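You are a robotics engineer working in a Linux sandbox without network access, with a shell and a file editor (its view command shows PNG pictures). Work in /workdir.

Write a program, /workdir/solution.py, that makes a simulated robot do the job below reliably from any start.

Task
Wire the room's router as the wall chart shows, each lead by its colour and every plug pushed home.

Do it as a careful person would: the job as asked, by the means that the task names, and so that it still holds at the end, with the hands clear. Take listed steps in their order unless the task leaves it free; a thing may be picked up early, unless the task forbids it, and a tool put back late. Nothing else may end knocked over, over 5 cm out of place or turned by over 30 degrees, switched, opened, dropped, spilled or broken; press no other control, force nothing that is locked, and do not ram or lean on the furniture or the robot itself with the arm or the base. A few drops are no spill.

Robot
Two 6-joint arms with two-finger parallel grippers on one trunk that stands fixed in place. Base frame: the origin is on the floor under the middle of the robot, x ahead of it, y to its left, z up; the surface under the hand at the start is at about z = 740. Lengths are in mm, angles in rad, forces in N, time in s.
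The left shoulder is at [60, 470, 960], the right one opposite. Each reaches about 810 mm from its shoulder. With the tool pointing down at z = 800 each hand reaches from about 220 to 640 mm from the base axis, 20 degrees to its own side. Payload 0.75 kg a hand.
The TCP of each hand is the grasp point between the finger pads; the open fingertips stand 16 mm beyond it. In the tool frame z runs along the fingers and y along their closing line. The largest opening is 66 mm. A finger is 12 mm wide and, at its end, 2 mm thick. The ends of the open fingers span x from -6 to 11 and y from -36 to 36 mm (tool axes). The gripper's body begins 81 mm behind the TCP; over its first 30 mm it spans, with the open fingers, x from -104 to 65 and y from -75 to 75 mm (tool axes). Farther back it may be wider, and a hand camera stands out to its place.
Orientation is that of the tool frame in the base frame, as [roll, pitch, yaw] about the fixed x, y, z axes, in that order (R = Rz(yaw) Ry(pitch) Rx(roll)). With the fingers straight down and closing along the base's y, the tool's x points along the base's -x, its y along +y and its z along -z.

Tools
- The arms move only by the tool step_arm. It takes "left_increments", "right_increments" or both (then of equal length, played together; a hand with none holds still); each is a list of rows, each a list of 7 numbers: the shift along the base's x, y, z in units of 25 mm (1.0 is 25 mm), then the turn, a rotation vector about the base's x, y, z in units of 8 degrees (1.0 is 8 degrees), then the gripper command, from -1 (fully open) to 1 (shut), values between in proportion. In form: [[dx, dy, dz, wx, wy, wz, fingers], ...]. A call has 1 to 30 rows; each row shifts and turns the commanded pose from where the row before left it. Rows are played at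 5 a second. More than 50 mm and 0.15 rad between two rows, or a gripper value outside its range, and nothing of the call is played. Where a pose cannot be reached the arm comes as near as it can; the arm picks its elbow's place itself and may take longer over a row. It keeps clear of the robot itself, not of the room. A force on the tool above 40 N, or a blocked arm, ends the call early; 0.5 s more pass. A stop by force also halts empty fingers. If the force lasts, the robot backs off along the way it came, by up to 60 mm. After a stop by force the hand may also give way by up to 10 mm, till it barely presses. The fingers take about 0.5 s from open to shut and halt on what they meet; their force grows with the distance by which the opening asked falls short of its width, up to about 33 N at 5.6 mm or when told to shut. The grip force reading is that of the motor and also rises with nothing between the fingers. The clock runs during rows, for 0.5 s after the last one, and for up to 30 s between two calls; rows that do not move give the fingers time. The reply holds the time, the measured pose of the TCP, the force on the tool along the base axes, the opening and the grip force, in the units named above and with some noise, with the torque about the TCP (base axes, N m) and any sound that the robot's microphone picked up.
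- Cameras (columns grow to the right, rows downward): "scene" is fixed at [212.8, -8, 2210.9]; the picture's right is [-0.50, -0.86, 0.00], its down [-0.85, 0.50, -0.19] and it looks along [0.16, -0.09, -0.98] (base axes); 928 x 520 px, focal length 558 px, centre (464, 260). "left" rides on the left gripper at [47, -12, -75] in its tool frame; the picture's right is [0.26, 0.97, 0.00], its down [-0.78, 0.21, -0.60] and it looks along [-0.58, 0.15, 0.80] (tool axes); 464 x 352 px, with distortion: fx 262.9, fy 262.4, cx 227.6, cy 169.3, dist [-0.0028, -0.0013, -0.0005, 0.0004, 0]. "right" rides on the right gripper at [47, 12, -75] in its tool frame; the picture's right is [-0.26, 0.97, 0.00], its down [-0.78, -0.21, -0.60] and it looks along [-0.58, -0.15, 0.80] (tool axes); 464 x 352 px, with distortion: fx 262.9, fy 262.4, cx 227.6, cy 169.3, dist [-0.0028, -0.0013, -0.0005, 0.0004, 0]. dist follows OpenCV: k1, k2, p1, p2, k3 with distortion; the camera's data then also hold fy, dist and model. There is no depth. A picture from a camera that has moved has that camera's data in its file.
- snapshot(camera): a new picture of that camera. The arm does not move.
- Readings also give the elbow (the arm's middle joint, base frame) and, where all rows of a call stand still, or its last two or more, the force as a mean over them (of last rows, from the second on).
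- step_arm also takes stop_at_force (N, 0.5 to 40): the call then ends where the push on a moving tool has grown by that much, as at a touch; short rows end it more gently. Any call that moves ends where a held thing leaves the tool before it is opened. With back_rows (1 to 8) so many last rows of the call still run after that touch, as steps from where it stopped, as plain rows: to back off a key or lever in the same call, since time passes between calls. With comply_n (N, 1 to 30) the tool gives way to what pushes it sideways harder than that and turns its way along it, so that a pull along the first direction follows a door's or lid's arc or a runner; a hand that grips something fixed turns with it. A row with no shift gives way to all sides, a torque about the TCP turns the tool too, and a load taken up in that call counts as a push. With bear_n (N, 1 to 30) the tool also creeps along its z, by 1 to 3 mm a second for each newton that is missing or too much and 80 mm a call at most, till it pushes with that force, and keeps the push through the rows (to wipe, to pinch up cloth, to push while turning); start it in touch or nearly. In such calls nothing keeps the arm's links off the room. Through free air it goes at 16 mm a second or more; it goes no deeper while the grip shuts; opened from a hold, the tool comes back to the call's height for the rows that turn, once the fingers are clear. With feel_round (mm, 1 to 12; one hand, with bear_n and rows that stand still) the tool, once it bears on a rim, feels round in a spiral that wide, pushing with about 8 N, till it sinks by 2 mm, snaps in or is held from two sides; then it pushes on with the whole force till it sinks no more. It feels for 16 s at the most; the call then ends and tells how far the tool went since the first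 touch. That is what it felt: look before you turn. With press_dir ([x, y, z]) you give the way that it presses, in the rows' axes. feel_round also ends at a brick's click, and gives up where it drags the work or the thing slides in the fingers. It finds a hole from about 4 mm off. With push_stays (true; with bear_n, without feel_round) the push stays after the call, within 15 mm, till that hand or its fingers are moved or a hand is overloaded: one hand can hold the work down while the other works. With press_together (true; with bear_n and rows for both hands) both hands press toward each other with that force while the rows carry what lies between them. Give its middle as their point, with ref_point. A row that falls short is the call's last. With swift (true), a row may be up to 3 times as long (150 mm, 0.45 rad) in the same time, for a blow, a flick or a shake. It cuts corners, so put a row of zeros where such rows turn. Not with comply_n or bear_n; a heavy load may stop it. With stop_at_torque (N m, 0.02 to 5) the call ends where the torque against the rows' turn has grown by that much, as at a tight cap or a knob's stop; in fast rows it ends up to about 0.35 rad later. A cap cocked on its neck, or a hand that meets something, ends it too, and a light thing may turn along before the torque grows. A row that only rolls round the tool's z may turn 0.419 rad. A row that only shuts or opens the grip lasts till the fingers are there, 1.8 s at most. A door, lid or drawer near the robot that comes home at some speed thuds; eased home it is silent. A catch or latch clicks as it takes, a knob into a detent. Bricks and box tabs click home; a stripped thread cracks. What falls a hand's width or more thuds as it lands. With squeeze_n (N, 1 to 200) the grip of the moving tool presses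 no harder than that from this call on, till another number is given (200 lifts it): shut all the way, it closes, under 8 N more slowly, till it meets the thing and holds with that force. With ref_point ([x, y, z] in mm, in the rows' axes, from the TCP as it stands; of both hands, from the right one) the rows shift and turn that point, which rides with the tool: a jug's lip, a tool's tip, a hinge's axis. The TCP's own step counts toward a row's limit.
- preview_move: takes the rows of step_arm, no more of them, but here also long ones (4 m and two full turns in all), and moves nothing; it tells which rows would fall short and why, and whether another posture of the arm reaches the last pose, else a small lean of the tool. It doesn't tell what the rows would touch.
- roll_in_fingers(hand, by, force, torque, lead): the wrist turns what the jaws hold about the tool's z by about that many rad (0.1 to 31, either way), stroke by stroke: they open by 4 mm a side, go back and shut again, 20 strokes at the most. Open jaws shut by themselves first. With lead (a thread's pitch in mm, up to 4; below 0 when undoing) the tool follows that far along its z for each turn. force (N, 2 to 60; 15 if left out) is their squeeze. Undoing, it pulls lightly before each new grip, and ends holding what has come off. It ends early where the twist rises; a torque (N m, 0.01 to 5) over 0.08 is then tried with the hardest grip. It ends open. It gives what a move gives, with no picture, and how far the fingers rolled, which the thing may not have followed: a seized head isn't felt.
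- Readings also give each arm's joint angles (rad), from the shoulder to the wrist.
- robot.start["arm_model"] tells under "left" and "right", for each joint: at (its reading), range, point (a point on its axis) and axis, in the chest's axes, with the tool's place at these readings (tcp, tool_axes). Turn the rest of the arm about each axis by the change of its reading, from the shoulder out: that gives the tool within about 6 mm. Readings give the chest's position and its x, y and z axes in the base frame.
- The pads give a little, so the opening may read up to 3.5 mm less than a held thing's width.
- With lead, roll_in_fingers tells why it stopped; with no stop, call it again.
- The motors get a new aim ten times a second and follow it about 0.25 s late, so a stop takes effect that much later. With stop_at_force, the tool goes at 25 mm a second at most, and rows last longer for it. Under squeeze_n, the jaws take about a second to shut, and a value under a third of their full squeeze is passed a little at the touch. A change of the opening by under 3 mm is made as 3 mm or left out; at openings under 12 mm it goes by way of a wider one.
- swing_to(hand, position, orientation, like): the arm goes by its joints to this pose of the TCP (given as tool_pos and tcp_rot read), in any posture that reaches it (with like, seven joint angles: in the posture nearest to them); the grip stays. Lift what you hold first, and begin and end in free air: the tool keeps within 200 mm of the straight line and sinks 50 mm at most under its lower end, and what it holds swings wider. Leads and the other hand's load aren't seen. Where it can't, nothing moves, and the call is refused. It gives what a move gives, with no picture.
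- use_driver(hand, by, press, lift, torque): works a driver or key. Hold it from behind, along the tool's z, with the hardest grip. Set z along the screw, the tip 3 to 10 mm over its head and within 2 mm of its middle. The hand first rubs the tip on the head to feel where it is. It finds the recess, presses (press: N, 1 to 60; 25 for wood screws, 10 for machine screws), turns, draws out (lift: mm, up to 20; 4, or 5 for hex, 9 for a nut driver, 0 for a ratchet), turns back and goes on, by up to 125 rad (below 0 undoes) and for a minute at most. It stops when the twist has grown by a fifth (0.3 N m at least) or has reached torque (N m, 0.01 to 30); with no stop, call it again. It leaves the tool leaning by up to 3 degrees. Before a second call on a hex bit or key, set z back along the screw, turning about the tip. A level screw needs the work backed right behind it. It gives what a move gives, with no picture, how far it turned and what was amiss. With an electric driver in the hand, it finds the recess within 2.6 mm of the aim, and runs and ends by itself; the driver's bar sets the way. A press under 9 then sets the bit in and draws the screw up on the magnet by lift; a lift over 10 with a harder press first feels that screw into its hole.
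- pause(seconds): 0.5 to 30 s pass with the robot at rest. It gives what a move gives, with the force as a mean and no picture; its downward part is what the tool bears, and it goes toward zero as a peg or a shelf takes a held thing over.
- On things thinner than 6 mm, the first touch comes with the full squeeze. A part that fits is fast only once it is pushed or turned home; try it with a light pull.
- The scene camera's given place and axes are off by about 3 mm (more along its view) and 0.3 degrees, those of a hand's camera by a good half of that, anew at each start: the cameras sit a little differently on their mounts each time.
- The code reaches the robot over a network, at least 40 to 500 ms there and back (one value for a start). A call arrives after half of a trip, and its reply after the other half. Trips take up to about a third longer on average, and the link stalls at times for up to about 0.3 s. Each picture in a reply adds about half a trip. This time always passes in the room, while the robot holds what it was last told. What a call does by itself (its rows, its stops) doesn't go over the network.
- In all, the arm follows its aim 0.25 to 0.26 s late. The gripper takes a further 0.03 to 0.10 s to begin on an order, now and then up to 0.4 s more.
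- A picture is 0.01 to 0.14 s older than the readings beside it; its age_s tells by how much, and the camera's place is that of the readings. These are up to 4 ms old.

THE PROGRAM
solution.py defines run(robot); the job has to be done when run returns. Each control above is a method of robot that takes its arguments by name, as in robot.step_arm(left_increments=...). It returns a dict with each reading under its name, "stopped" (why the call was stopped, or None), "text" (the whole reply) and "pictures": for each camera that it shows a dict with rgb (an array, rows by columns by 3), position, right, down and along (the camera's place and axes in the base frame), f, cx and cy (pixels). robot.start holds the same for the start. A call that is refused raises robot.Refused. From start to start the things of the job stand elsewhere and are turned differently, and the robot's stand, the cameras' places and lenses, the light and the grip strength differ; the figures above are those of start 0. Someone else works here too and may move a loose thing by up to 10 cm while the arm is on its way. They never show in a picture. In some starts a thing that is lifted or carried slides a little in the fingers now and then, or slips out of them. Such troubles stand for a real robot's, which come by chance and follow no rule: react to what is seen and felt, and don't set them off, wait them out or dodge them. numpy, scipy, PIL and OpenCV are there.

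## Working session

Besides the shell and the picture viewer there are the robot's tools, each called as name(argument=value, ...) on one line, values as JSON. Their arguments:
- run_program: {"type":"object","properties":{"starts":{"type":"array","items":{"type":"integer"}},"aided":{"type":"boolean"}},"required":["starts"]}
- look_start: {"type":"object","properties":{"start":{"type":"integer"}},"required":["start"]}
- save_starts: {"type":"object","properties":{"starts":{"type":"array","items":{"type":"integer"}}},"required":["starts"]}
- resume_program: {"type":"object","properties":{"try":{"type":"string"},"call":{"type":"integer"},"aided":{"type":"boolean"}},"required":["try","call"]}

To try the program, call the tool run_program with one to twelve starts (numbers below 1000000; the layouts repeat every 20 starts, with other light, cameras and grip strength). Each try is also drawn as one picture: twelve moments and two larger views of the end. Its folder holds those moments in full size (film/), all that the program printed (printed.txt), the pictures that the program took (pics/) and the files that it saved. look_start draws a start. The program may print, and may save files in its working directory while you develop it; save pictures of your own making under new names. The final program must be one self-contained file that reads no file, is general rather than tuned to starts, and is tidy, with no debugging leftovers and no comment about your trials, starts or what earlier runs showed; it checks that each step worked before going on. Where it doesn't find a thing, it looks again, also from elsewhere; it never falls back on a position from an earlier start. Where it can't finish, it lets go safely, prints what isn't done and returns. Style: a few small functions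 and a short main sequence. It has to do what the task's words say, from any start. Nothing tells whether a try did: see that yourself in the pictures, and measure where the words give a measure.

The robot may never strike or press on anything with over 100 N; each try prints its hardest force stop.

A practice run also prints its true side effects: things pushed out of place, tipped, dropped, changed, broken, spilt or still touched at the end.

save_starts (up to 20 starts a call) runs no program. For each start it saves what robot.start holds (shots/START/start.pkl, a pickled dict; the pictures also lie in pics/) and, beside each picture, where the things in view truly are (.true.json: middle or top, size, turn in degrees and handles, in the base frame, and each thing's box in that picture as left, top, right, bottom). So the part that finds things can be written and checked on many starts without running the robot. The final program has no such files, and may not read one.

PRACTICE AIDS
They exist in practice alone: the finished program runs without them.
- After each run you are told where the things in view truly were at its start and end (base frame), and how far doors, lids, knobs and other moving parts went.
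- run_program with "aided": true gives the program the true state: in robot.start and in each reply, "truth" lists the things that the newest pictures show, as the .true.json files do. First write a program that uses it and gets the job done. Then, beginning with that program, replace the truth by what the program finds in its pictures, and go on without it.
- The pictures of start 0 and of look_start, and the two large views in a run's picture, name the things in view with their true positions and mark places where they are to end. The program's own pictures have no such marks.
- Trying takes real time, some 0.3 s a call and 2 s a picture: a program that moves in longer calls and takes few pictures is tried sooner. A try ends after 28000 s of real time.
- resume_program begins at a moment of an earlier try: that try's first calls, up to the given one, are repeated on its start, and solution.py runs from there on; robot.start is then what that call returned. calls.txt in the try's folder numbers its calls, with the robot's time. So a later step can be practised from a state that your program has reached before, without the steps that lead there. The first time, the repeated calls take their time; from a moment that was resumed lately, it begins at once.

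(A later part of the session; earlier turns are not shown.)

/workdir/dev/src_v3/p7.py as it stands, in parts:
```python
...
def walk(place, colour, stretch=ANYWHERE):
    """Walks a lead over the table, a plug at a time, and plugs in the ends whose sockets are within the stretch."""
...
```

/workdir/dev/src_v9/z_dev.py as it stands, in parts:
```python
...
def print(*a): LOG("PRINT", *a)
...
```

View /workdir/view/last.png

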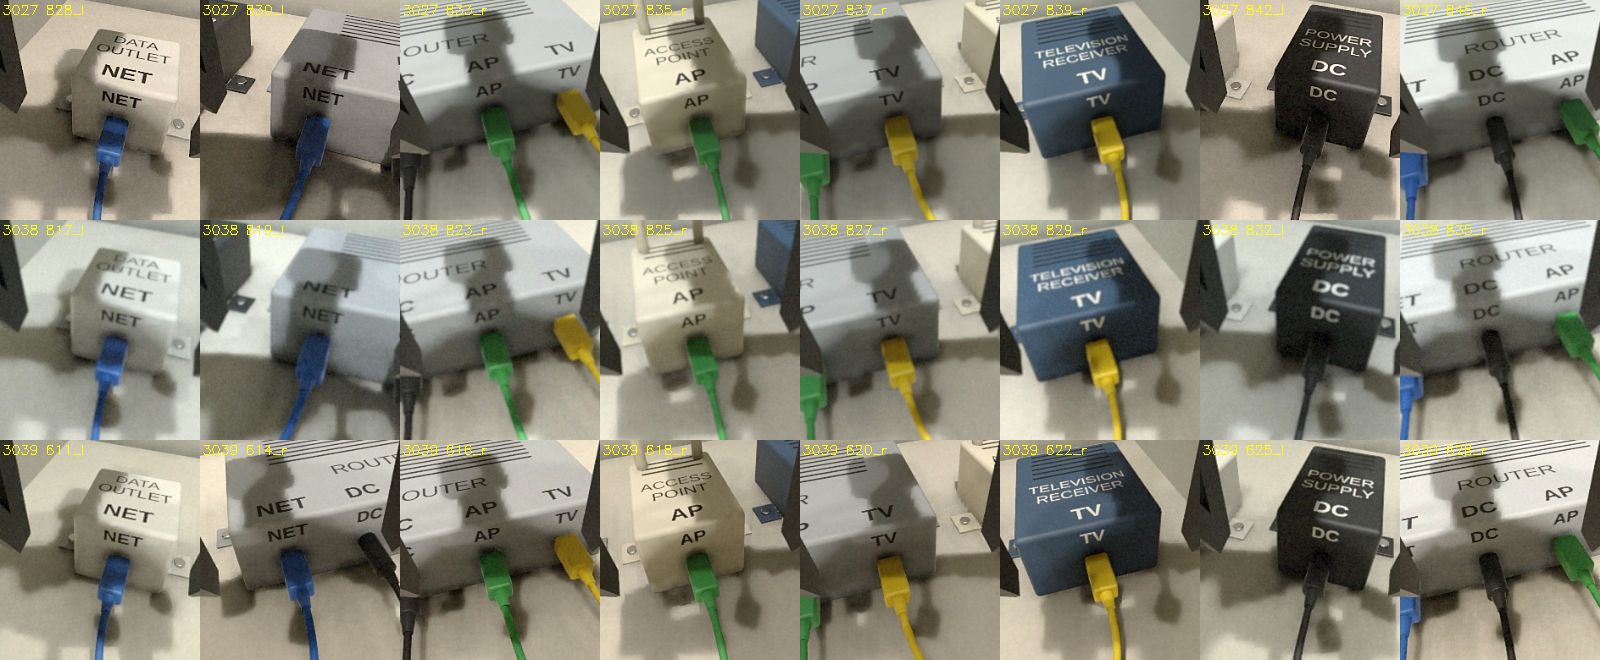

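View /workdir/runs/030_start3039/film.png

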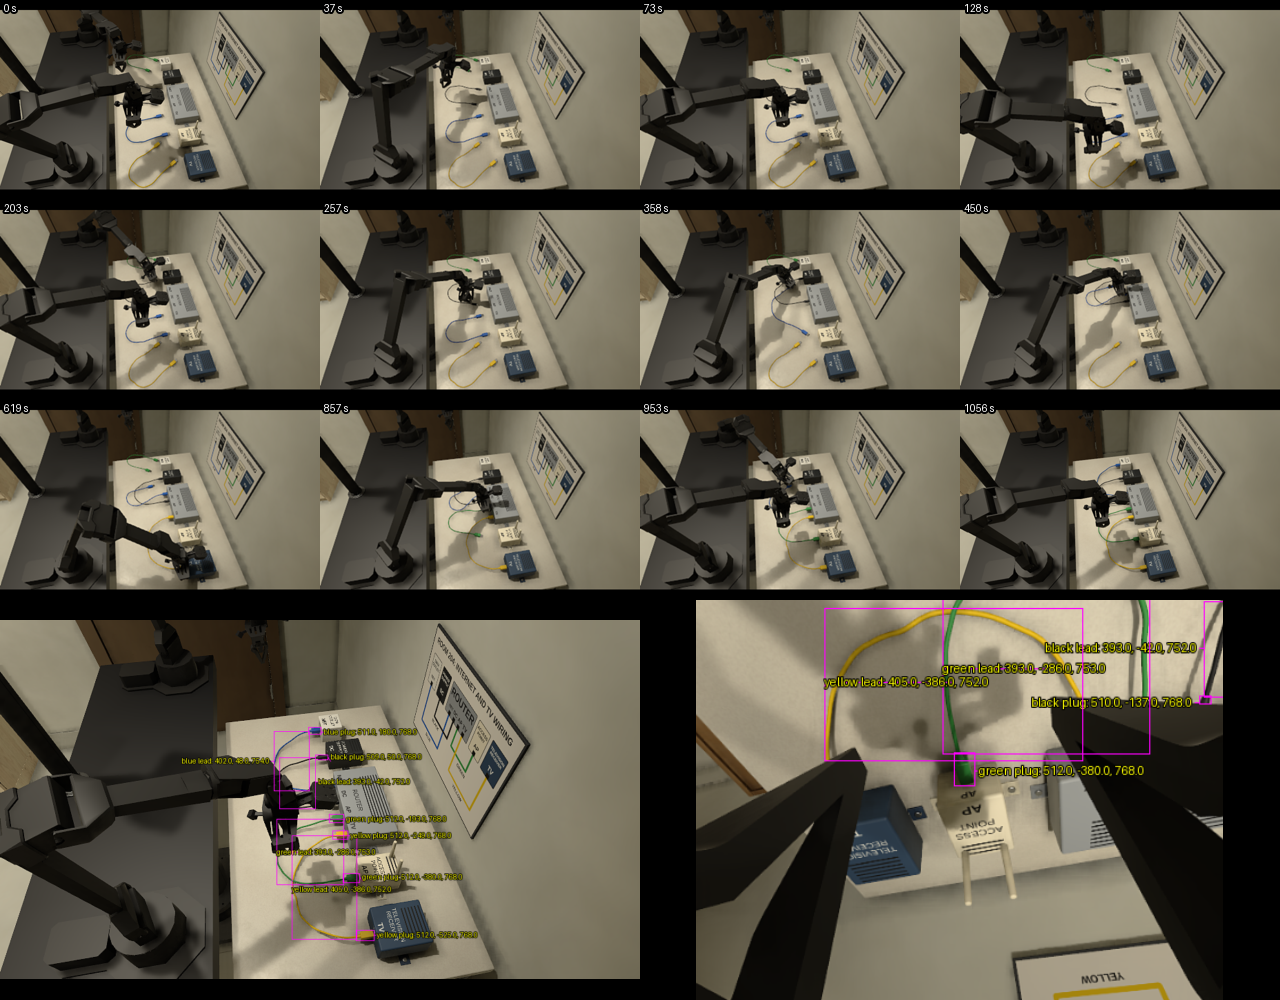

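```bash
cd /workdir; python - <<'P'
import ast,re,collections
s=open('solution.py').read(); t=ast.parse(s)
words=collections.Counter(re.findall(r'[A-Za-z_]\w*',s))
print('used once:',[n.name for n in ast.walk(t) if isinstance(n,(ast.FunctionDef,ast.ClassDef)) and words[n.name]==1])
print('imports unused:',[a.asname or a.name for n in t.body if isinstance(n,(ast.Import,ast.ImportFrom)) for a in n.names if words[a.asname or a.name]==1])
print('consts unused:',[x.id for n in t.body if isinstance(n,ast.Assign) for x in ast.walk(n) if isinstance(x,ast.Name) and isinstance(x.ctx,ast.Store) and words[x.id]==1])
for f in ast.walk(t):
    if isinstance(f,ast.FunctionDef):
        st={x.id for x in ast.walk(f) if isinstance(x,ast.Name) and isinstance(x.ctx,ast.Store)}|{a.arg for a in f.args.args}
        ld={x.id for x in ast.walk(f) if isinstance(x,ast.Name) and isinstance(x.ctx,ast.Load)}
        if st-ld-{'_','self'}: print(f.name,st-ld-{'_','self'})
P
grep -n -i "truth\|trial\|debug\|open(\|pickle\|LOG\b(\|print(" solution.py; grep -n "#" solution.py | cut -c1-150; cmp solution.py runs/030_start3039/solution.py && echo "identical to the tested file"
```

```text
used once: []
imports unused: []
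consts unused: []
plug_solids {'width'}
266:    patch = np.log(view.sample(view.grey, points) + 8) * DEVICES[label.socket.device].lettering
383:    red, green, blue = np.log(balanced + 0.05).transpose(2, 0, 1)
808:    ink = -np.log(view.sample(view.rgb, wall).min(axis=2) + 8)
1225:            print(setback)
1288:        print("not done: nothing is wired, as the devices or the wall chart could not be made out")
1292:            print(f"not done: the {colour} plug is not home in the {socket.word} socket of the {socket.device}")
22:# ---------------------------------------------------------------- the devices
24:Device = namedtuple("Device", "y width depth lettering")  # lettering: 1 light on dark, -1 dark on light
38:# Letter: (advance, outlines as x, y, x, y, ...) in hundredths of the letter's height.
53:# ---------------------------------------------------------------- arm geometry
57:# Outline of the open finger at +y as its camera sees it, in the tool frame: inner edge, tip, outer edge.
108:# ---------------------------------------------------------------- calibration
119:        self.sightings = {}  # for each viewpoint: the view, points in the table frame, their pixels
120:        self.fingertips = None  # a view, points in the tool frame, their pixels
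121:        self.white = np.full(3, 180.0)  # the table's colour in this camera
328:# ---------------------------------------------------------------- finding plugs
330:Plug = namedtuple("Plug", "colour place heading score")  # place: the middle of its body; heading: of its nose, degrees
483:# ---------------------------------------------------------------- moving
494:    SLACK = np.array([0.0015, 0.0155, 0.009, 0.002, 0.003, 0.001])  # rad that a moving joint trails its command
495:    STIFFNESS = np.array([78, 350, 300, 62, 150, 12]) * 1000  # N mm / rad
577:        with suppress(Setback):  # a firm push may count as a blocked arm
600:# ---------------------------------------------------------------- handling a plug
602:PAD = np.array([1.5, 0, 16.5])  # the middle of the fingers' ends, in the tool frame
603:WATCHED = np.array([-22, 0, 90])  # where a thing shows well between the open fingers, in the tool frame
605:BY_BODY, BY_CABLE = (-3, 2, -8), (-23, -32)  # places along a plug
607:SEARCH = [(0, -0.3), (0, -1), (-1.4, -0.3), (1.4, -0.3), (0, 1.3), (0, -2.6), (0, 2.9)]  # y and z round a socket
620:        ends = (5.5 if high else 2.0) + 5.5 * abs(np.sin(np.radians(tilt)))  # their height over the table
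621:        self.body = PAD - self.level.T @ [along, 0, ends - LYING_HEIGHT]  # the body's middle in the tool frame
748:    if snapped:  # the catch takes a little before the plug is all the way in
762:        askew = arm.held(grasp.nose())[0] > 5  # it went in and jammed
769:# ---------------------------------------------------------------- looking over the table
771:WALL = 255  # its x
837:        self.wiring = {}  # colour: its two sockets, the left one first
838:        self.order = ()  # see order_of_work
839:        self.plugged = {}  # socket: the colour of the plug that was put to it
840:        self.latched = set()  # the sockets whose plugs were heard or felt to go home
841:        self.checked = set()  # the sockets whose plugs were then found to be home
843:        self.last_seen = {colour: [] for colour in COLOURS}  # the y of each loose plug
844:        self.missed = []  # the sightings of plugs that could not be taken
886:# sense: 1 if the upper lead passes to the lower one's left; shares: how far along each of the two the crossing lies
939:            return 0.47  # other cables are dark as well, so only their gaps tell
966:# ---------------------------------------------------------------- planning
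968:End = namedtuple("End", "plug socket goal anchor side")  # goal: a y; anchor: the other plug's place; side: 1 if left
970:SPAN = 320  # so far apart the two plugs of a lead lie at ease
972:ANYWHERE = (TABLE_RIGHT + 45, TABLE_LEFT - 45)  # stretches of the table, from one y to another
1070:            # They are hooked: the plug of the one that is on top where they first cross jumps over the other.
1076:            # The upper one steps aside, its far plug first if the near one needs the room.
1102:# ---------------------------------------------------------------- the job
1268:        if any("pop" in sound for sound in arm.sounds):  # some plug was pulled, so each is pushed again
identical to the tested file
```

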